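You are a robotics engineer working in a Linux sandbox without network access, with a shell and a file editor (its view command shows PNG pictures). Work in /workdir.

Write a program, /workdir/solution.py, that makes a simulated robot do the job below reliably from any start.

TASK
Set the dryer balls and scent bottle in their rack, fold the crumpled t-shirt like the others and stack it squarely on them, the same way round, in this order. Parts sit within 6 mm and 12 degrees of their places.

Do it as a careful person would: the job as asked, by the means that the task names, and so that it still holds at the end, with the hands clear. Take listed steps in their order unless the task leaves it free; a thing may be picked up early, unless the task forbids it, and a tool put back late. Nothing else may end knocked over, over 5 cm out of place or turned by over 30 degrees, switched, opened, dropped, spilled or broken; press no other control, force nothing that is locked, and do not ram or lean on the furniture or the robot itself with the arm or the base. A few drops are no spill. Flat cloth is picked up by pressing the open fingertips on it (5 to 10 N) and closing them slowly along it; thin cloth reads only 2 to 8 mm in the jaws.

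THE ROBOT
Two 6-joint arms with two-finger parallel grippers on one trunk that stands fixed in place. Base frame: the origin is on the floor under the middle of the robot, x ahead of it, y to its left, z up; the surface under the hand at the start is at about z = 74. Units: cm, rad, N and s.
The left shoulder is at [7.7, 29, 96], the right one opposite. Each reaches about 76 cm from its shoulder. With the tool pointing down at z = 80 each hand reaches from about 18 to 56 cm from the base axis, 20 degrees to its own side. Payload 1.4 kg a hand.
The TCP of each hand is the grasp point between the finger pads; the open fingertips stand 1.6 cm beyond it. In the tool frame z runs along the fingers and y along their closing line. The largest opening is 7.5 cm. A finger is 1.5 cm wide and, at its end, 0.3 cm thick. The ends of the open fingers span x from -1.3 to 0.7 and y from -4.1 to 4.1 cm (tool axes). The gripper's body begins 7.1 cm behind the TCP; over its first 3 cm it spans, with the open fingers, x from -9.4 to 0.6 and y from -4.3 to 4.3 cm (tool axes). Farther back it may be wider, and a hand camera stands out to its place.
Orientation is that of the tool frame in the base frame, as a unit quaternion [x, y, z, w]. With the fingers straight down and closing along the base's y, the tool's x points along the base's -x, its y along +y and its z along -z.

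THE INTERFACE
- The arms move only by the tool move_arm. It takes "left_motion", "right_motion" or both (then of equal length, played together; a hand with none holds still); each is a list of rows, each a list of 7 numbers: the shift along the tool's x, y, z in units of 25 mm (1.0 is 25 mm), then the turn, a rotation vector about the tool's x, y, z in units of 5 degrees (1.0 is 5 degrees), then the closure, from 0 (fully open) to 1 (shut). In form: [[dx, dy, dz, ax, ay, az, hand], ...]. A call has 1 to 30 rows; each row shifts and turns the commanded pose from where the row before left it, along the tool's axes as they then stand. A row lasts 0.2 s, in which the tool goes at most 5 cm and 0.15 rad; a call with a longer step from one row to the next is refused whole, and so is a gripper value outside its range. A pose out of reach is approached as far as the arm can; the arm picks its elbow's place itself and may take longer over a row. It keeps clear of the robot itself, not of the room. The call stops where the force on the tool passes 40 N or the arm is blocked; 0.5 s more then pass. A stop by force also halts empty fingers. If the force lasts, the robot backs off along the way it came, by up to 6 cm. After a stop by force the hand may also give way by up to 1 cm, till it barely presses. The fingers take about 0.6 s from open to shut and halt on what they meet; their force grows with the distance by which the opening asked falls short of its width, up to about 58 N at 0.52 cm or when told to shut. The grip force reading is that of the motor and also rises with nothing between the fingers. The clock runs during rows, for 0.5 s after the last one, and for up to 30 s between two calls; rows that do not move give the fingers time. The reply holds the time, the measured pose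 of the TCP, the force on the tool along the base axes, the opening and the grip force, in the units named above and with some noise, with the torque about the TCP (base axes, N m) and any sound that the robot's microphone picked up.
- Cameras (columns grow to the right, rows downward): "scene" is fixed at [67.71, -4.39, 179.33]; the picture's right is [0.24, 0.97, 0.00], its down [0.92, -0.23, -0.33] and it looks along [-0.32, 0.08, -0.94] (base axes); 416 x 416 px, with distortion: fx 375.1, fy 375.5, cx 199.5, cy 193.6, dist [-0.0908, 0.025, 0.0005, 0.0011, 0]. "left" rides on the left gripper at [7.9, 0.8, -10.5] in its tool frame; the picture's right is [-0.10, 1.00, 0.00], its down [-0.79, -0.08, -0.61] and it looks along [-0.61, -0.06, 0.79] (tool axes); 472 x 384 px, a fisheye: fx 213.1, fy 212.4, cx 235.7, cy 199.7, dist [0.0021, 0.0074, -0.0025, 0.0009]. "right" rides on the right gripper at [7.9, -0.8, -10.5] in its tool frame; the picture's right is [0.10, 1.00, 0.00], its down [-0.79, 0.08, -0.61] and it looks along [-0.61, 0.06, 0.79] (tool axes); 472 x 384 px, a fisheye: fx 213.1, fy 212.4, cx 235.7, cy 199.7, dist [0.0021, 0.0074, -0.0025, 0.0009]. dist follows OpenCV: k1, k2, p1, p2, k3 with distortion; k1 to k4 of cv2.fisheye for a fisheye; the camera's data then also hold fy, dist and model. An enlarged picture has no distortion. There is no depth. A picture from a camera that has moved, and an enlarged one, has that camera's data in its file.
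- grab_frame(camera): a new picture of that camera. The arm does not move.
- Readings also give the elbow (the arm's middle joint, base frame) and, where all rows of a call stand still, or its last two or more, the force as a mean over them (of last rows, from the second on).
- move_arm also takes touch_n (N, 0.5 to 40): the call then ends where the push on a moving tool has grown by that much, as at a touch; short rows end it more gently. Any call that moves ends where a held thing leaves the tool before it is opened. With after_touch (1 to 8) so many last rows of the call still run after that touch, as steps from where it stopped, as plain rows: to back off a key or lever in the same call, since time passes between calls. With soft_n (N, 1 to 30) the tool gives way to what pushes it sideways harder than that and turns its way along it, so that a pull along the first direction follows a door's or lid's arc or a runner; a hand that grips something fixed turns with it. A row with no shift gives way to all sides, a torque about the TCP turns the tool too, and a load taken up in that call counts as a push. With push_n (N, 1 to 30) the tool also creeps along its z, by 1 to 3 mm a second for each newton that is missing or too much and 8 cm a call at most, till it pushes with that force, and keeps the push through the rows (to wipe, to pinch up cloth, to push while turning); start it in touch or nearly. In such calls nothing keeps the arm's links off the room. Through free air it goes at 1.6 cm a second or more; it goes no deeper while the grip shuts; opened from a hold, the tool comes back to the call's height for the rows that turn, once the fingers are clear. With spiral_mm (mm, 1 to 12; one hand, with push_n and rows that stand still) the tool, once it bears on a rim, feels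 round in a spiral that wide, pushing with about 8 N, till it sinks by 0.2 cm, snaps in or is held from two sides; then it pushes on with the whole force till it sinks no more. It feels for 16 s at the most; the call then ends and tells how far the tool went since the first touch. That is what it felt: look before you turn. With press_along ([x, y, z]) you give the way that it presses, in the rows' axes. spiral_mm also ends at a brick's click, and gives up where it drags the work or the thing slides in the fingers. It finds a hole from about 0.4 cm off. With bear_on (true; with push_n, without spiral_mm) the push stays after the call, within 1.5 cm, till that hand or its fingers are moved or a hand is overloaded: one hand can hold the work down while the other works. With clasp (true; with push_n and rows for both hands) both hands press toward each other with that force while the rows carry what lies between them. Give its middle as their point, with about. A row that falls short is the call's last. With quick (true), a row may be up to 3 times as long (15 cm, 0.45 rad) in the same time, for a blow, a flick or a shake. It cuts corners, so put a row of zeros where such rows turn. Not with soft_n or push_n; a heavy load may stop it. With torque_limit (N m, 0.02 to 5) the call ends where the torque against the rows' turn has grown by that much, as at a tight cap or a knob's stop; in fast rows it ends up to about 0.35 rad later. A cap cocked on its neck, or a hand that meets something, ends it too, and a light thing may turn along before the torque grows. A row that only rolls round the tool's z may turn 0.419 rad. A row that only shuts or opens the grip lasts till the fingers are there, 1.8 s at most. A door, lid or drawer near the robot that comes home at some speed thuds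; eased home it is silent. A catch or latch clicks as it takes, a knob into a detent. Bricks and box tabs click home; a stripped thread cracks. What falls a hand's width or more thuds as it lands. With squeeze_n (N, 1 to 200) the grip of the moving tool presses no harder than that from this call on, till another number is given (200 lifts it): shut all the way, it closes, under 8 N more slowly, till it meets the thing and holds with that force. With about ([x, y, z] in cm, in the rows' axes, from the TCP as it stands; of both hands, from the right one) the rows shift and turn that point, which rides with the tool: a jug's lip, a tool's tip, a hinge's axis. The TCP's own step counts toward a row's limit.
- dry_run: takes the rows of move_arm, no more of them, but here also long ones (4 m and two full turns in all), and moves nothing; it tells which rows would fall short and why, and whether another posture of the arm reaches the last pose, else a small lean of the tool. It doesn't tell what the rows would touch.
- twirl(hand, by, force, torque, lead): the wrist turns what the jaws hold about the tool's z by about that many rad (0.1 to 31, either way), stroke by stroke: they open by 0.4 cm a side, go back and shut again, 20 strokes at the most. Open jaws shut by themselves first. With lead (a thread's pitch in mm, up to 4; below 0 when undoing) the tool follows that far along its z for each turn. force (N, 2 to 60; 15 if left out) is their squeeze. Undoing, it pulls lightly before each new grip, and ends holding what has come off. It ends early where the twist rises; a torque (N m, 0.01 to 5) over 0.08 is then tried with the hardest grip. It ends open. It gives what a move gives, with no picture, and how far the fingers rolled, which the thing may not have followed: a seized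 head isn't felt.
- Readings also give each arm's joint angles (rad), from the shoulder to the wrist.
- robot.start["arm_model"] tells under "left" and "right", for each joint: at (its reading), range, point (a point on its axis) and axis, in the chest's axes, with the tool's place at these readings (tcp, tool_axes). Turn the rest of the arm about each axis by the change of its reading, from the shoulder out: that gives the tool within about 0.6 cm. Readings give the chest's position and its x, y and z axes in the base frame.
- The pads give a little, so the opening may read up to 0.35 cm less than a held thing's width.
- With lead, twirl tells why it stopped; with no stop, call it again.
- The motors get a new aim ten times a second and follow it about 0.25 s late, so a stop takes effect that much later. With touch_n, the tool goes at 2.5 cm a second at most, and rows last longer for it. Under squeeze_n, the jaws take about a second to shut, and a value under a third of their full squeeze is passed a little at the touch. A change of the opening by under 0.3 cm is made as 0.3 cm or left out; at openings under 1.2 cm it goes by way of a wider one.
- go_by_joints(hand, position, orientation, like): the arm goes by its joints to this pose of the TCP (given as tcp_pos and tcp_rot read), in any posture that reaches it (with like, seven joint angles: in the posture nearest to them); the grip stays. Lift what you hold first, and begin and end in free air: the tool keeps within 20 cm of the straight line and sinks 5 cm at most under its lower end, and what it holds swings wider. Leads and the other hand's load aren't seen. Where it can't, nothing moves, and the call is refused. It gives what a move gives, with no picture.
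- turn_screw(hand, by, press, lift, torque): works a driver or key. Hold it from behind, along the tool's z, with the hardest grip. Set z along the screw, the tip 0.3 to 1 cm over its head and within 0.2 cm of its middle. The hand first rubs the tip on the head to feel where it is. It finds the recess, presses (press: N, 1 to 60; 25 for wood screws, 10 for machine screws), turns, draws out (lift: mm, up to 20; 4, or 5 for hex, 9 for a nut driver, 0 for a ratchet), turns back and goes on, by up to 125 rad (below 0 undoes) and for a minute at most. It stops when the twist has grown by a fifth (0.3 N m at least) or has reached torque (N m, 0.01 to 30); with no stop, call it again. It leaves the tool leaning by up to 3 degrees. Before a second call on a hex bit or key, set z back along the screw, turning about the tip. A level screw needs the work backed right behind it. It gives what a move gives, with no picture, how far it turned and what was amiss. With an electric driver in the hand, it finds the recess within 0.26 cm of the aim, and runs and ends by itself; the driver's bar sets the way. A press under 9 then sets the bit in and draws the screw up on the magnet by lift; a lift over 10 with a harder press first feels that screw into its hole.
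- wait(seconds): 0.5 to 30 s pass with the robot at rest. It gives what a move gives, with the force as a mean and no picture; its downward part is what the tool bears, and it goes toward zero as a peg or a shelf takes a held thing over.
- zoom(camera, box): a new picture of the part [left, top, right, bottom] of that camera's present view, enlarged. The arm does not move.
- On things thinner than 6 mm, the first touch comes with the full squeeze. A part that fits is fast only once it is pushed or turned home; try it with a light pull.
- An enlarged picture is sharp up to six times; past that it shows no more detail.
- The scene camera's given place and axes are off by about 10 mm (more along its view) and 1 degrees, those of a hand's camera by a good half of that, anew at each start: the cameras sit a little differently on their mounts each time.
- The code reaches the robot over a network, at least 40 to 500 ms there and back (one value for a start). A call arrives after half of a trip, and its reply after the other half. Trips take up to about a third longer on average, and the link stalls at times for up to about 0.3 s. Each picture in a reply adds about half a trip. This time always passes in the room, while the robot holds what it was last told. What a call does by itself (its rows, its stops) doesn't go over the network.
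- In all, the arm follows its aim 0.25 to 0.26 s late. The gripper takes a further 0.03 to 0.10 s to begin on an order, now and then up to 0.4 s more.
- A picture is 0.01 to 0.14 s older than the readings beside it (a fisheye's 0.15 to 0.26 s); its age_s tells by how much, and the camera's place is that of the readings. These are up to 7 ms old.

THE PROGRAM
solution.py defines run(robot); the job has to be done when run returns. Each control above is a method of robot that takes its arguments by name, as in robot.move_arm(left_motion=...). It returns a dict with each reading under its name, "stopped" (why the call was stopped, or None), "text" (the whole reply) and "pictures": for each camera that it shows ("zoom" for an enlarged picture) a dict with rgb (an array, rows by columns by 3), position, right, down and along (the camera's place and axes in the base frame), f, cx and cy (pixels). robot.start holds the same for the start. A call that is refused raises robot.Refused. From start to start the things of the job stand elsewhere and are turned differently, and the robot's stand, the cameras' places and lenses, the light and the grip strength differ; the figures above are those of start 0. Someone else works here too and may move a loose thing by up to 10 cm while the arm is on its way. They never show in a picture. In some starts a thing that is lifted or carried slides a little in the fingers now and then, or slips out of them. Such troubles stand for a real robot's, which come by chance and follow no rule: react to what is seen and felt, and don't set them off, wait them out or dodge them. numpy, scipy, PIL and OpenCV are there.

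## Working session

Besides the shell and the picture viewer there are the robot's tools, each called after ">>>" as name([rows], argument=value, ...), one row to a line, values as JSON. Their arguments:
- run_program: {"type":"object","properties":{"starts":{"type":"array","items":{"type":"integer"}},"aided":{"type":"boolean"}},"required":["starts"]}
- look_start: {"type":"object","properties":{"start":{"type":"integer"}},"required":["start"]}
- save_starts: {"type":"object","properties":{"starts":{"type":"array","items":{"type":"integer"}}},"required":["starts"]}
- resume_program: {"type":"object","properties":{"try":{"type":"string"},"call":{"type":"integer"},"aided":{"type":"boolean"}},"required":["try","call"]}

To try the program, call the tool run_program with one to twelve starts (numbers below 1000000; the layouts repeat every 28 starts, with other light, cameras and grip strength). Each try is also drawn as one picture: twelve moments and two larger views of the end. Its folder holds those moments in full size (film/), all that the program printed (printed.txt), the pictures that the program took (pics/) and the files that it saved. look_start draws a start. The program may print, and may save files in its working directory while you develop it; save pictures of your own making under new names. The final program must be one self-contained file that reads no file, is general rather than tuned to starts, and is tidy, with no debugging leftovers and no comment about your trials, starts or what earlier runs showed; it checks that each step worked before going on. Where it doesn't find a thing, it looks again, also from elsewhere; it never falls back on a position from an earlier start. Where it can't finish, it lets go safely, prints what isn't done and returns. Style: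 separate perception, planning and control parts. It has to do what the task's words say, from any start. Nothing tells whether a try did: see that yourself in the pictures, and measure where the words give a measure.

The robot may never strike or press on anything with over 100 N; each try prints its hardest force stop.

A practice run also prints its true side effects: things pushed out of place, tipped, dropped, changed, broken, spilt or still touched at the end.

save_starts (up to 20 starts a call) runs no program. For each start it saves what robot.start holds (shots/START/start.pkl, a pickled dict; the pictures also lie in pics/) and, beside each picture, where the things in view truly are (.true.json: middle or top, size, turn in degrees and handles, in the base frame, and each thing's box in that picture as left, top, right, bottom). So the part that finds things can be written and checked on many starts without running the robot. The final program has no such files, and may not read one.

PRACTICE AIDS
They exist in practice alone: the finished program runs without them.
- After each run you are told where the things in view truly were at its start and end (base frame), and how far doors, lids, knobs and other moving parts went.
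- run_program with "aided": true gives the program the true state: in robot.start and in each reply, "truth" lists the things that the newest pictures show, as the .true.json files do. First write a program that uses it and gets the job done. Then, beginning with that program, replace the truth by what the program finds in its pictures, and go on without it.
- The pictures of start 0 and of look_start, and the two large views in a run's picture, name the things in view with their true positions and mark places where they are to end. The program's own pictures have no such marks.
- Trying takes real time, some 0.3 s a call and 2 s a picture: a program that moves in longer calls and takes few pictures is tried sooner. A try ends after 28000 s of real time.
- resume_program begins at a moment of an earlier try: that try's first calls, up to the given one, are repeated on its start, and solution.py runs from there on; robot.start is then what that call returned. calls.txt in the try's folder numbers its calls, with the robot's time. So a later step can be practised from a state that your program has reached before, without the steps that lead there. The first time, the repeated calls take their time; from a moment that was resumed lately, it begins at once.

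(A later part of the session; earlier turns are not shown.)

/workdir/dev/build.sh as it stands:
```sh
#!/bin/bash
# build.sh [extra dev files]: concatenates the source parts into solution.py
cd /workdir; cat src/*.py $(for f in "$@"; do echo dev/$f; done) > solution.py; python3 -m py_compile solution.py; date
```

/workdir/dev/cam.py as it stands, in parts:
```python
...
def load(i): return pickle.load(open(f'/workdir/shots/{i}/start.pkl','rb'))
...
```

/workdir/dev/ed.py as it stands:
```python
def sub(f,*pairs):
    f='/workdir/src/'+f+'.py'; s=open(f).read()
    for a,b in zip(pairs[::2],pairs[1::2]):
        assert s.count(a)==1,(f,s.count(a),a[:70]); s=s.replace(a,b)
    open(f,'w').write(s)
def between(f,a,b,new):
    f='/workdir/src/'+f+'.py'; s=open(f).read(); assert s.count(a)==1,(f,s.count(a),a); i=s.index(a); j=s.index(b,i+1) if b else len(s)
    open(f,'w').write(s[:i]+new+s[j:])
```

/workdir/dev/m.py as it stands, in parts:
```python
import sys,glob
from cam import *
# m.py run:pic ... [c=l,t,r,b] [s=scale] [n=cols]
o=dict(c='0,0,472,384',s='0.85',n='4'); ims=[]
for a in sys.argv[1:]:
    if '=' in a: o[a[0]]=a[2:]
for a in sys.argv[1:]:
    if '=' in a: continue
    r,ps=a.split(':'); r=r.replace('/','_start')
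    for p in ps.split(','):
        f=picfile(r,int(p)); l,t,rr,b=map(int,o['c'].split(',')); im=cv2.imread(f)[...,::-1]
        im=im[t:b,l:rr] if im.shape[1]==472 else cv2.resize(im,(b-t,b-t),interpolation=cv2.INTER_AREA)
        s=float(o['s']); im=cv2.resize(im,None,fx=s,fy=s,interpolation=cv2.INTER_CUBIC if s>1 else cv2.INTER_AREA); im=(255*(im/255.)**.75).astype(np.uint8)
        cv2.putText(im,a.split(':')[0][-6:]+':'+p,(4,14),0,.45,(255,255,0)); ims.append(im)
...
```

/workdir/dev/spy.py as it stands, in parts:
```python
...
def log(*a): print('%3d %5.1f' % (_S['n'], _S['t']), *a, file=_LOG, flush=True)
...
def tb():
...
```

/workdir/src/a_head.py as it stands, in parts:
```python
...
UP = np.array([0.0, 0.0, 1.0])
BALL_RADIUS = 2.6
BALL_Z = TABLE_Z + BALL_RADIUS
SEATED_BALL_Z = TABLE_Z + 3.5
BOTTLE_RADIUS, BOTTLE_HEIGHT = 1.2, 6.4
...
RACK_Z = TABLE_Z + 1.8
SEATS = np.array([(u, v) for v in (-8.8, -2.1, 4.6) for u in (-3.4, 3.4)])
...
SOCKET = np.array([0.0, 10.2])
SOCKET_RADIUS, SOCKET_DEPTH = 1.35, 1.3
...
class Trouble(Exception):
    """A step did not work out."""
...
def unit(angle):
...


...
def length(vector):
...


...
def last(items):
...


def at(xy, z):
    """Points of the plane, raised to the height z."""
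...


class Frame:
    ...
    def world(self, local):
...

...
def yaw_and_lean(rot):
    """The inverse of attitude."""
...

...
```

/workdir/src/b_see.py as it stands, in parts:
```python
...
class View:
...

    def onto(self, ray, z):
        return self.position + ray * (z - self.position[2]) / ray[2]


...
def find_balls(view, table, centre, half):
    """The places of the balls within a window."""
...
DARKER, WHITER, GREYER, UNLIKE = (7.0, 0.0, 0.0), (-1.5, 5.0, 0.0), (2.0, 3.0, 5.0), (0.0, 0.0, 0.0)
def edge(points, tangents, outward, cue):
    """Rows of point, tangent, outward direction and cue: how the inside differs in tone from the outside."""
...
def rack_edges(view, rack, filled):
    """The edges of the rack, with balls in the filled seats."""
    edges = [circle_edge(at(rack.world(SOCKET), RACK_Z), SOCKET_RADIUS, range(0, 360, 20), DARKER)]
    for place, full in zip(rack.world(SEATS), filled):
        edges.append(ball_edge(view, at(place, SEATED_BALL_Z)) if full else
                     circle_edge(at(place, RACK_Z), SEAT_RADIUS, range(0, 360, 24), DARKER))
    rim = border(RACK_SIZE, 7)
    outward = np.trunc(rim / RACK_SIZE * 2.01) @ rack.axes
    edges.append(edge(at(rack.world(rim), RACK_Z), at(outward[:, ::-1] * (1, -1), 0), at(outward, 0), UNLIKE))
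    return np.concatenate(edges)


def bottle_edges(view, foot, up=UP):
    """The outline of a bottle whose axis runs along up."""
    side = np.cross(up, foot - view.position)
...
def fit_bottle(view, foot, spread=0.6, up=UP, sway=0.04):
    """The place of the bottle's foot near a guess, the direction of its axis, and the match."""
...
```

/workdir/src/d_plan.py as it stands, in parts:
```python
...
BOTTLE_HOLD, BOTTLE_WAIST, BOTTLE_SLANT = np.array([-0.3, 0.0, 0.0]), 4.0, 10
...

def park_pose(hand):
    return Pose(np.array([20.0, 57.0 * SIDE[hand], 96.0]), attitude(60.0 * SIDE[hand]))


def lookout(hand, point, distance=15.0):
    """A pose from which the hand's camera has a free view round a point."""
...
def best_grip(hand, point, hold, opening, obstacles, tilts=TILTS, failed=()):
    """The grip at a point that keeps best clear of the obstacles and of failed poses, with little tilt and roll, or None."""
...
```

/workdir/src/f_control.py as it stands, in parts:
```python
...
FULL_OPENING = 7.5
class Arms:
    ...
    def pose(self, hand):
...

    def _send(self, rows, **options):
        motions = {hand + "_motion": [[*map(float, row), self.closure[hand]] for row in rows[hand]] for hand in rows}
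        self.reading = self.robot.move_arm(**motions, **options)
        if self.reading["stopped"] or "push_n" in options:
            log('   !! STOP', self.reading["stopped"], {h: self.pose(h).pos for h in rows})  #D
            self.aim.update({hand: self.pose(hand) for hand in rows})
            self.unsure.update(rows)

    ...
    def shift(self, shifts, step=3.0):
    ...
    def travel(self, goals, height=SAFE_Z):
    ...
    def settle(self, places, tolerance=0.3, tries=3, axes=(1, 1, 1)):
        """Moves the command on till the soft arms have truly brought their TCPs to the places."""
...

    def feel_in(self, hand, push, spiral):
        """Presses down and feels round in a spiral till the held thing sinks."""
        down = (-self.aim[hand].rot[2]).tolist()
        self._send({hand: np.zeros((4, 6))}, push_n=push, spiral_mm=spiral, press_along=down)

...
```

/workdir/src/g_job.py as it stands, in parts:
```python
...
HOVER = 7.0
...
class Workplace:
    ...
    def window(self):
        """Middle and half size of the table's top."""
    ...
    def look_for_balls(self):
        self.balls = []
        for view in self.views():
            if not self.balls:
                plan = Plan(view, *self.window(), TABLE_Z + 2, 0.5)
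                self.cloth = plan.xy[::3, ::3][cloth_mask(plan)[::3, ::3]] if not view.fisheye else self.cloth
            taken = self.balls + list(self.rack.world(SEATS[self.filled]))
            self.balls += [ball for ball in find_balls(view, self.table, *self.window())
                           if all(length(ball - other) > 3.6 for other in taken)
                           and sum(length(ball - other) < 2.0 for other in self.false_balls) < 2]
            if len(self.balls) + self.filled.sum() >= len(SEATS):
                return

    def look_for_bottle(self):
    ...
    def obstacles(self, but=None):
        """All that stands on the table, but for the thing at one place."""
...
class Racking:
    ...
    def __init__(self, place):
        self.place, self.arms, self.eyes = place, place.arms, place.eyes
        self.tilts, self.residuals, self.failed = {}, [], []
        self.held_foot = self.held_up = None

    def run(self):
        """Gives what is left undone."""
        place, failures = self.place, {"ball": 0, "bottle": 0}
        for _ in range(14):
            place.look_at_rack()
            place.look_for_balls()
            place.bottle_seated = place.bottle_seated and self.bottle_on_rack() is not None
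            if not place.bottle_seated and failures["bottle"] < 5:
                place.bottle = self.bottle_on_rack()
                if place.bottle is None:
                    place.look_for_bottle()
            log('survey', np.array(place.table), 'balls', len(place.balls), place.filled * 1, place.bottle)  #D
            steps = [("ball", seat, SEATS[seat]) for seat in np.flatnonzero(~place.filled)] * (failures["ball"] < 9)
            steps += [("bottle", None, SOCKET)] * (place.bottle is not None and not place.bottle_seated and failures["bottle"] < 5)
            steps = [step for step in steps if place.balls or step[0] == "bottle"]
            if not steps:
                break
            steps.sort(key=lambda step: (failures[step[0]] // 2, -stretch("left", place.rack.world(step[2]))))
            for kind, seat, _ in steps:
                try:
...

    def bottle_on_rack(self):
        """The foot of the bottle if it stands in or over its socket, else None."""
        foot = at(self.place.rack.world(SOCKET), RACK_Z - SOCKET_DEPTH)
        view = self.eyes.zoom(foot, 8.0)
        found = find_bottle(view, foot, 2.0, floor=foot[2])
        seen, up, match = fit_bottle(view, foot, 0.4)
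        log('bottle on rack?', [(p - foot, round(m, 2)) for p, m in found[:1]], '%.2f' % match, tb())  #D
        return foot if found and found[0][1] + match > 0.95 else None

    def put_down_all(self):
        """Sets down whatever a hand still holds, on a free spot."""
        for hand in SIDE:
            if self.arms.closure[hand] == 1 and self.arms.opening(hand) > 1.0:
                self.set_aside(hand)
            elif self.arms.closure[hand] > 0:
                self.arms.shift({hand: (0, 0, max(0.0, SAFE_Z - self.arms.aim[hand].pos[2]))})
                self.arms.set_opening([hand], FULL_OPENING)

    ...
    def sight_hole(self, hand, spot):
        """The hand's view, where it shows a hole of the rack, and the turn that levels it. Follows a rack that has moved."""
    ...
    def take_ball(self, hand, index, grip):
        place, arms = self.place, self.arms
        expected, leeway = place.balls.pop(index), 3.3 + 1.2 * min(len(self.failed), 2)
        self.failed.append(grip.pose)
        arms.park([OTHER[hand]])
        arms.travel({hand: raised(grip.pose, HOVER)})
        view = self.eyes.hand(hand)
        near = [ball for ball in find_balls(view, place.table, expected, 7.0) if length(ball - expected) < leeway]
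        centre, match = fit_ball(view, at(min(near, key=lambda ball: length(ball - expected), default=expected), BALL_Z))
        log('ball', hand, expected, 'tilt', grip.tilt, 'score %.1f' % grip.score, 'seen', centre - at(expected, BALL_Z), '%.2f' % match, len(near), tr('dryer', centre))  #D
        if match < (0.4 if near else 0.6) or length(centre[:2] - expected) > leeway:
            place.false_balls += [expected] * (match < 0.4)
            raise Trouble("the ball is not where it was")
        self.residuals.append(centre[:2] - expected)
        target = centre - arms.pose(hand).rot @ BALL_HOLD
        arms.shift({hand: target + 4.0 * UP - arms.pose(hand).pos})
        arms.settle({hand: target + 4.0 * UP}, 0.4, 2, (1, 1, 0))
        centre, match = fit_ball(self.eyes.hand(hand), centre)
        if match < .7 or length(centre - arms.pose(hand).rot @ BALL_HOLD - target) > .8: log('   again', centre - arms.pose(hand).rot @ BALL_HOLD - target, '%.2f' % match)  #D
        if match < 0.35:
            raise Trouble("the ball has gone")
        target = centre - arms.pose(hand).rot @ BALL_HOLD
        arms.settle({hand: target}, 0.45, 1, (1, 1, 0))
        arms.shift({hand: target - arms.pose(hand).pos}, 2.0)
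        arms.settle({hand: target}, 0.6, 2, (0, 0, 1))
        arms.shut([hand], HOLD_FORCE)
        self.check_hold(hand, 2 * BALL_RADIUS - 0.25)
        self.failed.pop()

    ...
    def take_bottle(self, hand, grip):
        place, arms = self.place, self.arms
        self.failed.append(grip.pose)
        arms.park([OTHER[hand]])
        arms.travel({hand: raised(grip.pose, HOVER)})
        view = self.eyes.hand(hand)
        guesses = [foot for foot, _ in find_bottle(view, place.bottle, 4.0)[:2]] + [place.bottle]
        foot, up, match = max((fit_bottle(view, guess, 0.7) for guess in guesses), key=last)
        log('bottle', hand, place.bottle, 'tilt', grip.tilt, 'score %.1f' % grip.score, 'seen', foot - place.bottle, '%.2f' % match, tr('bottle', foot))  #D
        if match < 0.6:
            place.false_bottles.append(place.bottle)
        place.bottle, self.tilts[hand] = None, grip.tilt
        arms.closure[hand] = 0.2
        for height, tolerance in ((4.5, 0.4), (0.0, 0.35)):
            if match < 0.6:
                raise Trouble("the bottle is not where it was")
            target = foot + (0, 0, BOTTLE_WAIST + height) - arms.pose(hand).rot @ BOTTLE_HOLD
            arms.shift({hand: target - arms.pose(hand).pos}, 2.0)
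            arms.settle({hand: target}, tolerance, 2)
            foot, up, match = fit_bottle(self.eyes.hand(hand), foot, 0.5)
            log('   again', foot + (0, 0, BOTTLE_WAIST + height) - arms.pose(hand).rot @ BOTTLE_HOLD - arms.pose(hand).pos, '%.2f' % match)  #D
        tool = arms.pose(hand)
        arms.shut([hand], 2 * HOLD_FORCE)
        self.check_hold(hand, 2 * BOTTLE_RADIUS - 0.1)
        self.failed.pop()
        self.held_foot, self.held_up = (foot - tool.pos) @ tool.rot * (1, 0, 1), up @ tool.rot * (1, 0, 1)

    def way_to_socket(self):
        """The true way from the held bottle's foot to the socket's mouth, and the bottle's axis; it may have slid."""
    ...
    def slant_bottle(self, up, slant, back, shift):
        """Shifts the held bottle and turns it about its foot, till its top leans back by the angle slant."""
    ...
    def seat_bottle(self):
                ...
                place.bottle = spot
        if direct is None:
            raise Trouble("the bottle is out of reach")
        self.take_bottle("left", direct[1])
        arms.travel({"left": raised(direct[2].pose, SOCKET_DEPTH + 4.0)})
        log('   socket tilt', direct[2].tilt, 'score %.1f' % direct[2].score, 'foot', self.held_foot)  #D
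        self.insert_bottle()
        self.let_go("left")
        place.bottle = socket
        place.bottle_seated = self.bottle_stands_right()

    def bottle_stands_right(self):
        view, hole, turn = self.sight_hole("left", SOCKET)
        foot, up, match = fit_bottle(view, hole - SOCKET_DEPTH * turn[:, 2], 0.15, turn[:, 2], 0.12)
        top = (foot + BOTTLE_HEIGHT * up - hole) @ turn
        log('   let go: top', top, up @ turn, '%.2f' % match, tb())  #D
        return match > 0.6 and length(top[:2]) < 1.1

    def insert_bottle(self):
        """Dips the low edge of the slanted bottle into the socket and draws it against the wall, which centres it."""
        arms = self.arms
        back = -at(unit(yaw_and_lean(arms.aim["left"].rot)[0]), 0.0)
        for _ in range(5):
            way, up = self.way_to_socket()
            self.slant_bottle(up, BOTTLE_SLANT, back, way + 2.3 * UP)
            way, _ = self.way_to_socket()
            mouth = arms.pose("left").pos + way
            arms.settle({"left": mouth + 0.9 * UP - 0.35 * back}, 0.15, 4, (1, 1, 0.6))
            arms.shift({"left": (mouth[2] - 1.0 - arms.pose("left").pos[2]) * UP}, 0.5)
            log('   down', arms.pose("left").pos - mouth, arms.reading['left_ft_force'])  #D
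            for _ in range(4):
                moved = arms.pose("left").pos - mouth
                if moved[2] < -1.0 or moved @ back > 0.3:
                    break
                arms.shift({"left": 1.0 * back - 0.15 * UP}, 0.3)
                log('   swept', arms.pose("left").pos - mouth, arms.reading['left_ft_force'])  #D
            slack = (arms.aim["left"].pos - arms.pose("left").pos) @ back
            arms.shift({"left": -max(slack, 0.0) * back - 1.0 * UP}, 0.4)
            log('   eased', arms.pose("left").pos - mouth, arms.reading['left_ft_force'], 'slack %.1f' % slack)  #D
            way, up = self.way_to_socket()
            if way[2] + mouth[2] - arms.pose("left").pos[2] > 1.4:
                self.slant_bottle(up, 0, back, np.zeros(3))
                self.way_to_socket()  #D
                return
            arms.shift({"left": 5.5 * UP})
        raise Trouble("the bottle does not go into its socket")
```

>>> run_program(starts=[11,20,4,14], aided=true)

```text
start 11: the program ran to its end; ended at 212 s after 135 calls; force stops 0; side effects: none; picture: runs/041_start11/film.png
truly, at the start (base frame, cm): wooden ball rack middle [61.0, 17.3, 74.9], turned -113.0 degrees; wool dryer ball middle [32.1, 14.3, 76.6], turned -162.0 degrees; wool dryer ball middle [39.8, 11.0, 76.6], turned -94.0 degrees; wool dryer ball middle [29.9, -7.4, 76.6], turned 8.0 degrees; wool dryer ball middle [41.3, 2.7, 76.6], turned 70.0 degrees; wool dryer ball middle [53.4, -0.5, 76.6], turned -77.0 degrees; wool dryer ball middle [42.6, -26.8, 76.6], turned 177.0 degrees; scent bottle middle [22.0, -0.6, 77.2], turned -113.0 degrees; teal t-shirt middle [50.7, -17.5, 76.2], its own corners (two of the hem, then the upper outer ends) [[45.7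, -20.0, 74.3], [51.1, -17.0, 74.2], [54.1, -23.7, 74.1], [46.1, -6.1, 74.2]], the middle of its top edge [55.2, -13.9, 74.2], 22% lying open; folded teal t-shirt middle [52.4, -45.1, 77.1], turned -88.0 degrees; folded teal t-shirt middle [52.2, -44.8, 75.0], turned -91.0 degrees
truly, at the end (base frame, cm): wooden ball rack middle [61.0, 17.3, 74.9], turned -113.0 degrees; wool dryer ball middle [66.3, 18.6, 77.5], turned -114.0 degrees; wool dryer ball middle [60.4, 21.1, 77.6], turned -74.0 degrees; wool dryer ball middle [57.8, 15.0, 77.5], turned 41.0 degrees; wool dryer ball middle [63.8, 12.6, 77.5], turned 107.0 degrees; wool dryer ball middle [54.4, 23.7, 77.5], turned -62.0 degrees; wool dryer ball middle [51.8, 17.6, 77.5], turned -157.0 degrees; scent bottle middle [22.0, -0.6, 77.2], turned -113.0 degrees; teal t-shirt middle [50.7, -17.5, 76.2], its own corners (two of the hem, then the upper outer ends) [[45.7, -20.0, 74.3], [51.1, -17.0, 74.2], [54.1, -23.7, 74.1], [46.1, -6.1, 74.2]], the middle of its top edge [55.2, -13.9, 74.2], 22% lying open; wooden tray middle [40.0, 73.0, 75.1], turned -90.0 degrees; folded teal t-shirt middle [52.4, -45.1, 77.1], turned -88.0 degrees; folded teal t-shirt middle [52.2, -44.8, 75.0], turned -91.0 degrees
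Racking a bottle: the bottle is out of reach.
Racking a bottle: the bottle is out of reach.
Racking a ball: the ball is not where it was.
Racking a bottle: the bottle is out of reach.
Racking a bottle: the bottle is out of reach.
Racking a bottle: the bottle is out of reach.
Not done: the bottle not in the rack

start 20: the program ran to its end; ended at 264 s after 175 calls; force stops 0; side effects: none; picture: runs/041_start20/film.png
truly, at the start (base frame, cm): wooden ball rack middle [42.1, 14.5, 74.9], turned -78.0 degrees; wool dryer ball middle [22.3, 9.9, 76.6], turned -114.0 degrees; wool dryer ball middle [39.6, -1.9, 76.6], turned 14.0 degrees; wool dryer ball middle [48.8, 0.4, 76.6], turned 49.0 degrees; wool dryer ball middle [27.7, -15.3, 76.6], turned -73.0 degrees; wool dryer ball middle [25.5, -7.5, 76.6], turned -98.0 degrees; wool dryer ball middle [21.4, -28.4, 76.6], turned -167.0 degrees; scent bottle middle [31.5, -30.8, 77.2], turned -88.0 degrees; teal t-shirt middle [42.2, -24.0, 76.2], its own corners (two of the hem, then the upper outer ends) [[37.1, -26.4, 74.3], [42.6, -23.4, 74.2], [45.4, -30.2, 74.1], [37.8, -12.5, 74.1]], the middle of its top edge [46.7, -20.5, 74.2], 22% lying open
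truly, at the end (base frame, cm): wooden ball rack middle [42.0, 14.5, 74.9], turned -78.0 degrees; wool dryer ball middle [34.3, 9.5, 77.5], turned -62.0 degrees; wool dryer ball middle [47.1, 12.1, 77.5], turned 101.0 degrees; wool dryer ball middle [45.8, 18.6, 77.5], turned 80.0 degrees; wool dryer ball middle [40.7, 10.9, 77.5], turned 14.0 degrees; wool dryer ball middle [39.4, 17.4, 77.5], turned 12.0 degrees; wool dryer ball middle [33.1, 16.0, 77.5], turned 35.0 degrees; scent bottle middle [27.1, -32.1, 75.2], turned -64.0 degrees; teal t-shirt middle [42.2, -24.0, 76.2], its own corners (two of the hem, then the upper outer ends) [[37.1, -26.4, 74.3], [42.6, -23.4, 74.2], [45.4, -30.2, 74.1], [37.8, -12.5, 74.1]], the middle of its top edge [46.7, -20.5, 74.2], 22% lying open; wooden tray middle [35.0, 63.0, 75.1], turned -90.0 degrees; folded teal t-shirt middle [43.9, -64.2, 77.1], turned -109.0 degrees; folded teal t-shirt middle [43.7, -63.7, 75.0], turned -111.0 degrees
Racking a bottle: the bottle is not where it was.
Racking a bottle: the bottle is not where it was.
Racking a bottle: the bottle is not where it was.
Racking a bottle: nothing is held: the left hand reads 0.0 cm.
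Racking a bottle: the bottle is not where it was.
Not done: the bottle not in the rack

start 4: the program ran to its end; ended at 608 s after 489 calls; force stops 1, the hardest at 40 N; side effects: none; picture: runs/041_start4/film.png
truly, at the start (base frame, cm): wooden ball rack middle [31.6, 39.9, 74.9], turned 31.0 degrees; wool dryer ball middle [28.4, 10.7, 76.6], turned -80.0 degrees; wool dryer ball middle [25.9, 20.0, 76.6], turned 52.0 degrees; wool dryer ball middle [44.1, 11.3, 76.6], turned -127.0 degrees; wool dryer ball middle [49.4, 26.0, 76.6], turned -148.0 degrees; wool dryer ball middle [26.2, -24.3, 76.6], turned 19.0 degrees; wool dryer ball middle [28.2, -0.2, 76.6], turned -133.0 degrees; scent bottle middle [26.8, -11.7, 77.2], turned 144.0 degrees; teal t-shirt middle [40.2, -0.9, 76.2], its own corners (two of the hem, then the upper outer ends) [[34.8, -1.9, 74.3], [40.8, -0.4, 74.2], [41.8, -7.7, 74.1], [38.9, 11.4, 74.2]], the middle of its top edge [45.5, 1.4, 74.2], 21% lying open
truly, at the end (base frame, cm): wooden ball rack middle [31.6, 40.0, 74.9], turned 30.0 degrees; wool dryer ball middle [35.4, 39.9, 77.5], turned -98.0 degrees; wool dryer ball middle [32.2, 45.6, 77.5], turned -72.0 degrees; wool dryer ball middle [29.7, 36.5, 77.5], turned -83.0 degrees; wool dryer ball middle [38.7, 34.3, 77.5], turned -126.0 degrees; wool dryer ball middle [33.0, 31.0, 77.5], turned 156.0 degrees; wool dryer ball middle [26.5, 42.3, 77.5], turned 97.0 degrees; scent bottle middle [26.5, 48.7, 77.7], turned -159.0 degrees; teal t-shirt middle [40.2, -0.9, 76.2], its own corners (two of the hem, then the upper outer ends) [[34.8, -1.9, 74.3], [40.8, -0.4, 74.2], [41.8, -7.7, 74.1], [38.8, 11.4, 74.2]], the middle of its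 top edge [45.5, 1.4, 74.2], 22% lying open; wooden tray middle [35.0, 83.0, 75.1], turned -90.0 degrees; folded teal t-shirt middle [49.2, -39.5, 77.1], turned -74.0 degrees; folded teal t-shirt middle [49.1, -38.7, 75.0], turned -76.0 degrees
Racking a ball: the ball is not where it was.
Racking a ball: the ball is not where it was.
Racking a bottle: the bottle does not go into its socket.
Racking a bottle: the bottle does not go into its socket.
Racking a bottle: the bottle does not go into its socket.
Racking a ball: the ball is not where it was.
Racking a ball: nothing is held: the left hand reads 6.62 cm.
Done.

start 14: the program ran to its end; ended at 296 s after 203 calls; force stops 0; side effects: none; picture: runs/041_start14/film.png
truly, at the start (base frame, cm): wooden ball rack middle [55.9, 34.9, 74.9], turned 93.0 degrees; wool dryer ball middle [47.6, 3.8, 76.6], turned -4.0 degrees; wool dryer ball middle [67.3, 3.4, 76.6], turned -174.0 degrees; wool dryer ball middle [53.1, 21.6, 76.6], turned 3.0 degrees; wool dryer ball middle [41.5, 19.9, 76.6], turned 33.0 degrees; wool dryer ball middle [43.2, -5.8, 76.6], turned 35.0 degrees; wool dryer ball middle [35.1, -21.6, 76.6], turned -111.0 degrees; scent bottle middle [42.5, -15.3, 77.2], turned 22.0 degrees; teal t-shirt middle [57.2, -14.0, 76.2], its own corners (two of the hem, then the upper outer ends) [[52.1, -16.4, 74.3], [57.6, -13.4, 74.2], [60.4, -20.2, 74.1], [52.8, -2.5, 74.1]], the middle of its top edge [61.7, -10.5, 74.2], 22% lying open
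truly, at the end (base frame, cm): wooden ball rack middle [55.9, 34.9, 74.9], turned 93.0 degrees; wool dryer ball middle [57.7, 38.2, 77.5], turned 50.0 degrees; wool dryer ball middle [51.6, 31.4, 77.5], turned -137.0 degrees; wool dryer ball middle [64.6, 32.0, 77.5], turned 56.0 degrees; wool dryer ball middle [64.2, 38.5, 77.6], turned 52.0 degrees; wool dryer ball middle [58.0, 31.8, 77.5], turned 43.0 degrees; wool dryer ball middle [51.3, 38.0, 77.5], turned -40.0 degrees; scent bottle middle [46.0, 34.4, 77.7], turned 102.0 degrees; teal t-shirt middle [57.2, -14.0, 76.2], its own corners (two of the hem, then the upper outer ends) [[52.1, -16.4, 74.3], [57.6, -13.4, 74.2], [60.4, -20.2, 74.1], [52.8, -2.5, 74.1]], the middle of its top edge [61.7, -10.5, 74.2], 22% lying open; wooden tray middle [50.0, 73.0, 75.1], turned -90.0 degrees
Racking a bottle: the rack is not seen from the hand.
Done.
```

```bash
cd /workdir && for s in 11 20 4 14; do echo == $s; grep -E "PRINT|let go|rack\?|!!|again|match" runs/041_start$s/log.txt | cut -c1-170; done
```

```text
== 11
 13  17.4 bottle on rack? [(array([-0.4,  0.3,  0. ]), 0.69)] 0.58 TRUE middle-socket [-29.6 -21.9  -1.8] tilt 0
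 13  17.4 PRINT Racking a bottle: the bottle is out of reach.
 16  17.4 bottle on rack? [(array([-0.6,  0.4,  0. ]), 0.68)] 0.53 TRUE middle-socket [-29.6 -21.9  -1.8] tilt 0
 16  17.4 PRINT Racking a bottle: the bottle is out of reach.
 19  17.4 bottle on rack? [(array([-0.6,  0.4,  0. ]), 0.68)] 0.55 TRUE middle-socket [-29.6 -21.9  -1.8] tilt 0
 21  31.4 PRINT Racking a ball: the ball is not where it was.
 25  37.4 bottle on rack? [(array([-0.6,  0.4,  0. ]), 0.68)] 0.55 TRUE middle-socket [-29.6 -21.9  -1.8] tilt 0
126 197.4 PRINT Racking a bottle: the bottle is out of reach.
130 204.0 bottle on rack? [(array([-0.3,  0.2,  0. ]), 0.59)] 0.54 TRUE middle-socket [-29.6 -21.9  -1.8] tilt 0
130 204.0 PRINT Racking a bottle: the bottle is out of reach.
133 204.0 bottle on rack? [(array([-0.3,  0.2,  0. ]), 0.59)] 0.56 TRUE middle-socket [-29.6 -21.9  -1.8] tilt 0
133 204.0 PRINT Racking a bottle: the bottle is out of reach.
135 204.0 PRINT Not done: the bottle not in the rack
== 20
 13  15.9 bottle on rack? [(array([-0.5, -0.3,  0. ]), 0.7)] 0.57 TRUE middle-socket [ -0.6 -43.2  -1.8] tilt 0
 18  24.1    again [-1.3  0.8 -0.2] 0.57
 18  24.1 PRINT Racking a bottle: the bottle is not where it was.
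 24  30.6 bottle on rack? [(array([-0.5, -0.3,  0. ]), 0.7)] 0.51 TRUE middle-socket [ -0.6 -43.2  -1.8] tilt 0
 30  39.2    again [-0.6  0.5 -2.6] 0.52
 30  39.2 PRINT Racking a bottle: the bottle is not where it was.
 36  46.1 bottle on rack? [(array([-0.5, -0.3,  0. ]), 0.7)] 0.59 TRUE middle-socket [ -0.6 -43.2  -1.8] tilt 0
145 203.3    again [-0.1 -0.3 -1.4] 0.58
145 203.3 PRINT Racking a bottle: the bottle is not where it was.
151 209.6 bottle on rack? [(array([-0.1, -0.1,  0. ]), 0.61)] 0.55 TRUE middle-socket [ -5.  -44.7  -3.8] tilt 90
157 227.5    again [-0.2 -0.1 -1.6] 0.63
161 231.1    again [-2.7  0.3 -2.1] 0.68
162 234.1 PRINT Racking a bottle: nothing is held: the left hand reads 0.0 cm.
168 240.4 bottle on rack? [(array([-0.1, -0.4,  0. ]), 0.6)] 0.56 TRUE middle-socket [ -4.9 -44.5  -3.8] tilt 90
170 257.0 PRINT Racking a bottle: the bottle is not where it was.
175 263.3 PRINT Not done: the bottle not in the rack
== 4
 13  14.5 bottle on rack? [] 0.63 TRUE middle-socket [-10.1 -42.9  -1.8] tilt 0
 37  41.4 PRINT Racking a ball: the ball is not where it was.
 41  47.2 bottle on rack? [] 0.63 TRUE middle-socket [-10.1 -42.9  -1.8] tilt 0
 50  54.8 PRINT Racking a ball: the ball is not where it was.
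 54  59.5 bottle on rack? [] 0.63 TRUE middle-socket [-10.1 -42.9  -1.8] tilt 0
 66  71.3    again [-0.3 -0.1 -0.2] 0.93
 69  74.2    again [ 0.  -0.1 -0.2] 0.96
141 165.5 PRINT Racking a bottle: the bottle does not go into its socket.
150 177.4 bottle on rack? [] 0.64 TRUE middle-socket [ -2.6 -16.1  -1.8] tilt 0
162 187.7    again [ 0.3 -0.1  0.2] 0.95
164 189.7    again [ 0.1  0.3 -0.3] 0.95
236 280.7 PRINT Racking a bottle: the bottle does not go into its socket.
246 293.3 bottle on rack? [] 0.64 TRUE middle-socket [ -2.9 -15.9  -1.8] tilt 0
287 345.9    again [ 0.2 -0.4  0.5] 0.93
290 348.8    again [ 0.6 -0.3 -0.1] 0.96
363 439.2 PRINT Racking a bottle: the bottle does not go into its socket.
373 451.9 bottle on rack? [] 0.64 TRUE middle-socket [ -3.9 -18.3  -1.8] tilt 0
386 462.9    again [-0.1 -0.4  0.1] 0.93
389 465.6    again [0.1 0.1 0.1] 0.97
407 487.6    let go: top [0.5 0.1 5.2] [0. 0. 1.] 0.87 TRUE middle-socket [-0.1 -0.1 -1.3] tilt 0
423 515.1 PRINT Racking a ball: the ball is not where it was.
435 527.4 bottle on rack? [(array([0.4, 0. , 0. ]), 0.63)] 0.91 TRUE middle-socket [-0.1 -0.1 -1.3] tilt 0
461 565.1    !! STOP stopped in row 1 (left hand): the force on the tool passed its limit at 40 N (the readings are from after the stop); the commanded pose is now the me
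461 565.1 PRINT Racking a ball: nothing is held: the left hand reads 6.62 cm.
471 577.9 bottle on rack? [(array([0., 0., 0.]), 0.66)] 0.89 TRUE middle-socket [-0.  -0.1 -1.3] tilt 0
475 587.2    again [-0.  -0.1 -0.2] 0.59
489 607.3 bottle on rack? [(array([ 0. , -0.1,  0. ]), 0.65)] 0.77 TRUE middle-socket [-0.  -0.1 -1.3] tilt 0
489 607.3 PRINT Done.
== 14
 13  16.8 bottle on rack? [(array([ 0.4, -1.4,  0. ]), 0.25)] 0.64 TRUE middle-socket [ -3.2 -49.7  -1.8] tilt 0
121 175.2    again [ 0.4 -0.2 -0.2] 0.43
138 200.0    again [-0.3 -0.1  0. ] 0.94
142 204.0    again [-0.2  0.4  0.4] 0.95
145 211.6    rack match 0.45
149 219.6    rack match 0.48
151 222.3    rack match 0.38
155 230.7    rack match 0.40
155 230.7 PRINT Racking a bottle: the rack is not seen from the hand.
165 248.4 bottle on rack? [(array([ 0.4, -1.2,  0. ]), 0.23)] 0.64 TRUE middle-socket [ -8.2 -33.1  -1.8] tilt 0
176 260.5    again [-0.3  0.1 -0.3] 0.88
180 264.5    again [ 0.4 -0.2  0.3] 0.92
199 289.8    let go: top [ 0.1 -0.1  5.1] [-0. -0.  1.] 0.74 TRUE middle-socket [ 0.3  0.  -1.3] tilt 0
203 294.3 bottle on rack? [(array([0. , 0.1, 0. ]), 0.55)] 0.80 TRUE middle-socket [ 0.3  0.  -1.3] tilt 0
203 294.3 PRINT Done.
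```

```bash
cd /workdir && sed -n '/^ 69 /,/^110 /p' runs/041_start4/log.txt | cut -c1-170 | head -24; grep -E "^ ?(3[0-9]|4[0-9]|50|4[2-6][0-9]) " runs/041_start4/log.txt | cut -c1-200; sed -n '/^142 /,/^155 /p' runs/041_start14/log.txt | cut -c1-170; cd dev; python3 m.py '041/4:37,50,72,84,423,454,456' '041/14:145,149,151,155' '041/11:21' s=0.8
```

```text
 69  74.2    again [ 0.  -0.1 -0.2] 0.96
 71  81.6    socket tilt 14 score 0.9 foot [-0.1 -0.   4.2]
 72  81.6    way [ 0.2  0.1 -4.2] slid [-0.1 -0.1 -0.2] up [-0.1  0.   1. ] 0.96 0.99 TRUE middle-socket [-1.  -0.1  4.8] tilt 6
 74  83.6    way [ 0.3  0.2 -2.6] slid [-0.1 -0.1 -0.2] up [-0.2  0.   1. ] 0.93 0.99 TRUE middle-socket [-1.  -0.1  2.8] tilt 8
 77  87.8    down [ 0.3 -0.1 -0.2] [-1.2, 0.2, 11.9]
 78  89.2    swept [ 0.2  0.1 -0.2] [-0.7, -1.3, 14.8]
 79  90.7    swept [ 0.1  0.1 -0.2] [1.2, -1.5, 13.5]
 80  92.1    swept [-0.1  0.3 -0.2] [2.7, -1.4, 14.5]
 81  93.5    swept [-0.1  0.6 -0. ] [3.3, -5.6, 13.9]
 82  96.0    eased [ 0.7  0.4 -0.2] [-5.2, -3.3, 25.2] slack 3.3
 83  96.0    way [-0.6 -0.2 -0.3] slid [ 0.1  0.1 -0.4] up [-0.2  0.   1. ] 0.97 0.98 TRUE middle-socket [-0.1  0.4  0. ] tilt 1
 85  97.8    way [ 0.9  0.9 -1.7] slid [ 0.1 -0.  -0.5] up [-0.1  0.1  1. ] 0.98 0.97 TRUE middle-socket [-1.4 -0.5  2.3] tilt 4
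 87  99.6    way [ 0.1 -0.2 -2.9] slid [ 0.1 -0.1 -0.5] up [-0.1  0.1  1. ] 0.98 0.99 TRUE middle-socket [-0.5  0.6  3.2] tilt 2
 92 105.2    down [ 0.4 -0.1 -0.3] [-1.7, -0.8, 9.9]
 93 106.7    swept [ 0.2  0.1 -0.3] [2.3, -0.2, 11.2]
 94 108.1    swept [ 0.1  0.1 -0.3] [3.0, -1.5, 11.5]
 95 109.5    swept [-0.   0.2 -0.3] [5.4, -1.8, 11.9]
 96 110.9    swept [-0.2  0.3 -0.3] [5.3, -2.8, 13.7]
 97 113.3    eased [ 0.3  0.2 -0.4] [-6.2, -4.5, 25.2] slack 3.3
 98 113.3    way [-0.7 -0.1  0.5] slid [ 0.  -0.   0.1] up [-0.2  0.1  1. ] 0.94 0.98 TRUE middle-socket [-0.2  0.5  0. ] tilt 2
100 115.2    way [ 0.2  0.6 -1.4] slid [-0.1 -0.   0.1] up [-0.2  0.2  1. ] 0.95 0.97 TRUE middle-socket [-1.2 -0.1  2.3] tilt 4
102 117.1    way [-0.1 -0.5 -2.9] slid [-0.1 -0.1  0.2] up [-0.1  0.1  1. ] 0.94 0.98 TRUE middle-socket [-0.4  0.8  3.7] tilt 5
106 122.2    down [ 0.4 -0.1 -0.8] [0.1, 0.4, 4.1]
107 123.7    swept [ 0.2  0.  -0.9] [2.8, -0.9, 5.1]
 32  34.3    seat 1 tilt 0 score 1.4 err [-0.3 -0.   0.7] vs plan [ 0.1  1.  -0.7]
 37  41.4 ball left [27.3  8.9] tilt 0 score 1.5 seen [0.9 3.6 0.1] 0.99 0 true-seen [ 0.2 -1.8 -0.1]
 37  41.4 PRINT Racking a ball: the ball is not where it was.
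 41  47.2 bottle on rack? [] 0.63 TRUE middle-socket [-10.1 -42.9  -1.8] tilt 0
 48  47.2 bottle candidates [(1.51, [26.0, -14.0]), (0.98, [32.0, 1.0])]
 48  47.2 survey [ 14.5  74.8 -62.   55.8] balls 5 [0 1 0 0 0 0] [ 25.5 -14.1  74. ]
 50  54.8 ball left [43.4  9.4] tilt 0 score 1.3 seen [ 0.1  3.1 -1.3] 0.36 1 true-seen [ 0.6 -1.2  1.3]
 50  54.8 PRINT Racking a ball: the ball is not where it was.
423 515.1 ball left [43.4  9.4] tilt 0 score 0.7 seen [-0.1  2.8 -1. ] 0.40 1 true-seen [ 0.8 -1.   1. ]
423 515.1 PRINT Racking a ball: the ball is not where it was.
435 527.4 bottle on rack? [(array([0.4, 0. , 0. ]), 0.63)] 0.91 TRUE middle-socket [-0.1 -0.1 -1.3] tilt 0
435 527.4 survey [ 14.5  74.8 -62.   55.8] balls 4 [1 1 0 1 0 1] [25.6 47.9 74.5]
438 537.5 ball left [44.7 12.4] tilt 0 score 1.5 seen [-1.2  0.1  0.4] 0.98 1 true-seen [ 0.7 -1.3 -0.4]
449 551.5    seat 2 tilt -8 score -0.7 err [0.7 0.7 1. ] vs plan [ 0.   0.4 -0.9]
454 558.2 ball left [39.3 38.6] tilt 0 score -0.1 seen [-4.3  1.1  0.9] 0.80 2 true-seen [0.3 0.4 0. ]
461 565.1    !! STOP stopped in row 1 (left hand): the force on the tool passed its limit at 40 N (the readings are from after the stop); the commanded pose is now the measured one {'left': array([35.
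461 565.1 PRINT Racking a ball: nothing is held: the left hand reads 6.62 cm.
142 204.0    again [-0.2  0.4  0.4] 0.95
144 211.6    socket tilt 38 score 0.5 foot [1.9 0.  2.8]
145 211.6    rack match 0.45
149 219.6    rack match 0.48
149 219.6    way [ 0.1 -1.  -5.6] slid [0.1 0.1 0.4] up [-0.  -0.1  1. ] 0.86 0.88 TRUE middle-socket [-0.6 -0.3  6. ] tilt 6
151 222.3    rack match 0.38
155 230.7    rack match 0.40
```

View /workdir/view/a.png

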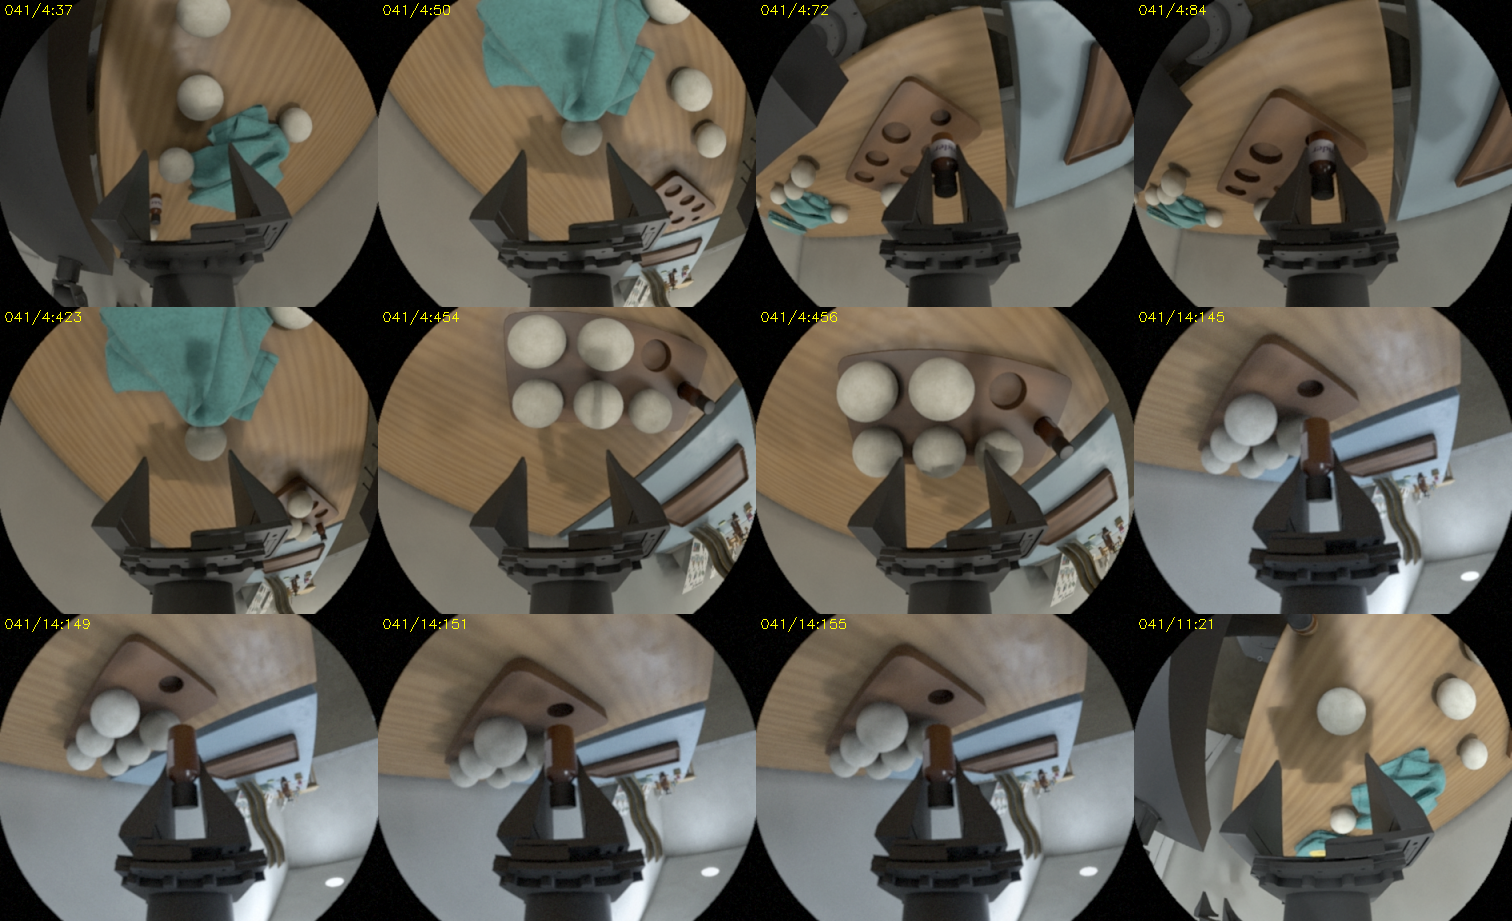

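```bash
cd /workdir/dev && cat > e1.py <<'E'
from ed import *
sub('b_see','''    edges.append(edge(at(rack.world(rim), RACK_Z), at(outward[:, ::-1] * (1, -1), 0), at(outward, 0), UNLIKE))
    return np.concatenate(edges)
''','''    edges.append(edge(at(rack.world(rim), RACK_Z), at(outward[:, ::-1] * (1, -1), 0), at(outward, 0), UNLIKE))
    edges = np.concatenate(edges)
    for centre in at(rack.world(SEATS[filled]), SEATED_BALL_Z):
        edges = edges[view.miss(edges[:, 0], centre) > BALL_RADIUS - 0.05]
    return edges
''',
'''    def onto(self, ray, z):''','''    def miss(self, points, centre):
        """By how much the lines of sight to the points miss a centre."""
        rays = points - self.position
        return length(np.cross(rays, centre - self.position)) / length(rays)

    def onto(self, ray, z):''')
sub('d_plan','4.0, 10\n','4.0, 14\n')
sub('g_job','''            taken = self.balls + list(self.rack.world(SEATS[self.filled]))
            self.balls += [ball for ball in find_balls(view, self.table, *self.window())
                           if all(length(ball - other) > 3.6 for other in taken)
                           and sum(length(ball - other) < 2.0 for other in self.false_balls) < 2]
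''','''            known = [*at(np.reshape(self.balls, (-1, 2)), BALL_Z), *at(self.rack.world(SEATS[self.filled]), SEATED_BALL_Z)]
            self.balls += [ball for ball in find_balls(view, self.table, *self.window())
                           if all(view.miss(at(ball, BALL_Z), other) > (4.5 if view.fisheye else 3.3) for other in known)
                           and sum(length(ball - other) < 2.0 for other in self.false_balls) < 3]
''',
'''        if match < (0.4 if near else 0.6) or length(centre[:2] - expected) > leeway:
            place.false_balls += [expected] * (match < 0.4)
''','''        seated = (length(place.rack.world(SEATS[place.filled]) - centre[:2]) < 2.2).any()
        if match < (0.28 if near else 0.6) or length(centre[:2] - expected) > leeway or seated:
            place.false_balls += [expected] * int(not near or seated)
''','if match < 0.35:','if match < 0.25:',
'''            place.bottle_seated = place.bottle_seated and self.bottle_on_rack() is not None
            if not place.bottle_seated and failures["bottle"] < 5:
                place.bottle = self.bottle_on_rack()
                if place.bottle is None:
                    place.look_for_bottle()
''','''            if self.bottle_on_rack and (place.filled.all() or not place.bottle_seated):
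                self.revisit_socket()
            if not self.bottle_on_rack and failures["bottle"] < 5:
                place.look_for_bottle()
''',
'self.held_foot = self.held_up = None\n','self.held_foot, self.held_up, self.bottle_on_rack = None, None, False\n',
'place.bottle, self.tilts[hand] = None, grip.tilt','place.bottle, self.tilts[hand], self.bottle_on_rack = None, grip.tilt, False',
'''        place.bottle = socket
        place.bottle_seated = self.bottle_stands_right()
''','''        place.bottle, self.bottle_on_rack = socket, True
        self.inspect_socket()
''')
between('g_job','    def bottle_on_rack','    def put_down_all','')
between('g_job','    def bottle_stands_right','    def insert_bottle','''    def revisit_socket(self):
        socket = at(self.place.rack.world(SOCKET), RACK_Z - SOCKET_DEPTH)
        grip = best_grip("left", socket + (BOTTLE_WAIST + HOVER) * UP, BOTTLE_HOLD, FULL_OPENING, self.place.obstacles(socket))
        self.arms.travel({"left": grip.pose if grip else lookout("left", socket)})
        self.inspect_socket()

    def inspect_socket(self):
        """Tells from above whether the bottle stands right in its socket, stands wrong there, or has gone."""
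        place = self.place
        view, hole, turn = self.sight_hole("left", SOCKET)
        fits = [fit_bottle(view, hole - depth * turn[:, 2], spread, turn[:, 2], sway)
                for depth, spread, sway in ((SOCKET_DEPTH, 0.15, 0.05), (0.5, 0.5, 0.2))]
        foot, up, match = fits[int(last(fits[1]) > last(fits[0]) + 0.12)]
        top = (foot + BOTTLE_HEIGHT * up - hole) @ turn
        log('   socket: top', top, up @ turn, '%.2f %.2f' % (fits[0][2], fits[1][2]), tb())  #D
        self.bottle_on_rack = match > 0.6
        place.bottle_seated = match > 0.6 and length(top[:2]) < 1.1 and top[2] < BOTTLE_HEIGHT - 0.5
        place.bottle = at(place.rack.world(SOCKET), RACK_Z - SOCKET_DEPTH) if self.bottle_on_rack else None

''')
between('g_job','    def insert_bottle',None,'''    def insert_bottle(self):
        """Dips the low edge of the slanted bottle into the socket and draws it against the wall, which centres it."""
        arms = self.arms
        back = -at(unit(yaw_and_lean(arms.aim["left"].rot)[0]), 0.0)
        for aside in (0.0, 0.0, 0.3, -0.3):
            way, up = self.way_to_socket()
            self.slant_bottle(up, BOTTLE_SLANT, back, way + 2.3 * UP)
            mouth = self.way_to_socket()[0] + arms.pose("left").pos
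            arms.settle({"left": mouth + 1.1 * UP - 0.6 * back + aside * np.cross(UP, back)}, 0.15, 4, (1, 1, 0.6))
            for _ in range(8):
                if arms.load("left") > 3.5 or arms.pose("left").pos[2] < mouth[2] - 0.6:
                    break
                arms.shift({"left": -0.45 * UP})
            log('   down', arms.pose("left").pos - mouth, arms.reading['left_ft_force'])  #D
            for _ in range(6):
                moved = arms.pose("left").pos - mouth
                if moved[2] < -1.3 or moved @ back > 0.5:
                    break
                arms.shift({"left": 0.7 * back + np.clip(0.08 * (arms.load("left") - 4.5), -0.35, 0.3) * UP}, 0.35)
                log('   swept', arms.pose("left").pos - mouth, arms.reading['left_ft_force'])  #D
            way, up = self.way_to_socket()
            slack = max(0.0, (arms.aim["left"].pos - arms.pose("left").pos) @ back)
            if way[2] + mouth[2] - arms.pose("left").pos[2] > 1.2:
                self.slant_bottle(up, 0, back, -0.7 * slack * back - 0.7 * UP)
                if self.way_to_socket()[0][2] + mouth[2] - arms.pose("left").pos[2] > 1.4:
                    return
            arms.shift({"left": 5.5 * UP})
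        raise Trouble("the bottle does not go into its socket")


''')
sub('f_control','''    def _send(''','''    def load(self, hand):
        """The upward push on the hand, in N."""
        return self.reading[hand + "_ft_force"][2]

    def _send(''')
between('f_control','    def feel_in','    def park','')
E
python3 e1.py && ./build.sh spy.py && cat > r.sh <<'E'
#!/bin/bash
# r.sh run pattern: greps the logs of a run
for d in /workdir/runs/$1_start*; do echo "== ${d##*start}"; grep -E "$2" $d/log.txt | cut -c1-${3:-170}; done
E
chmod +x r.sh
```

```text
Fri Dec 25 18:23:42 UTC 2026
```

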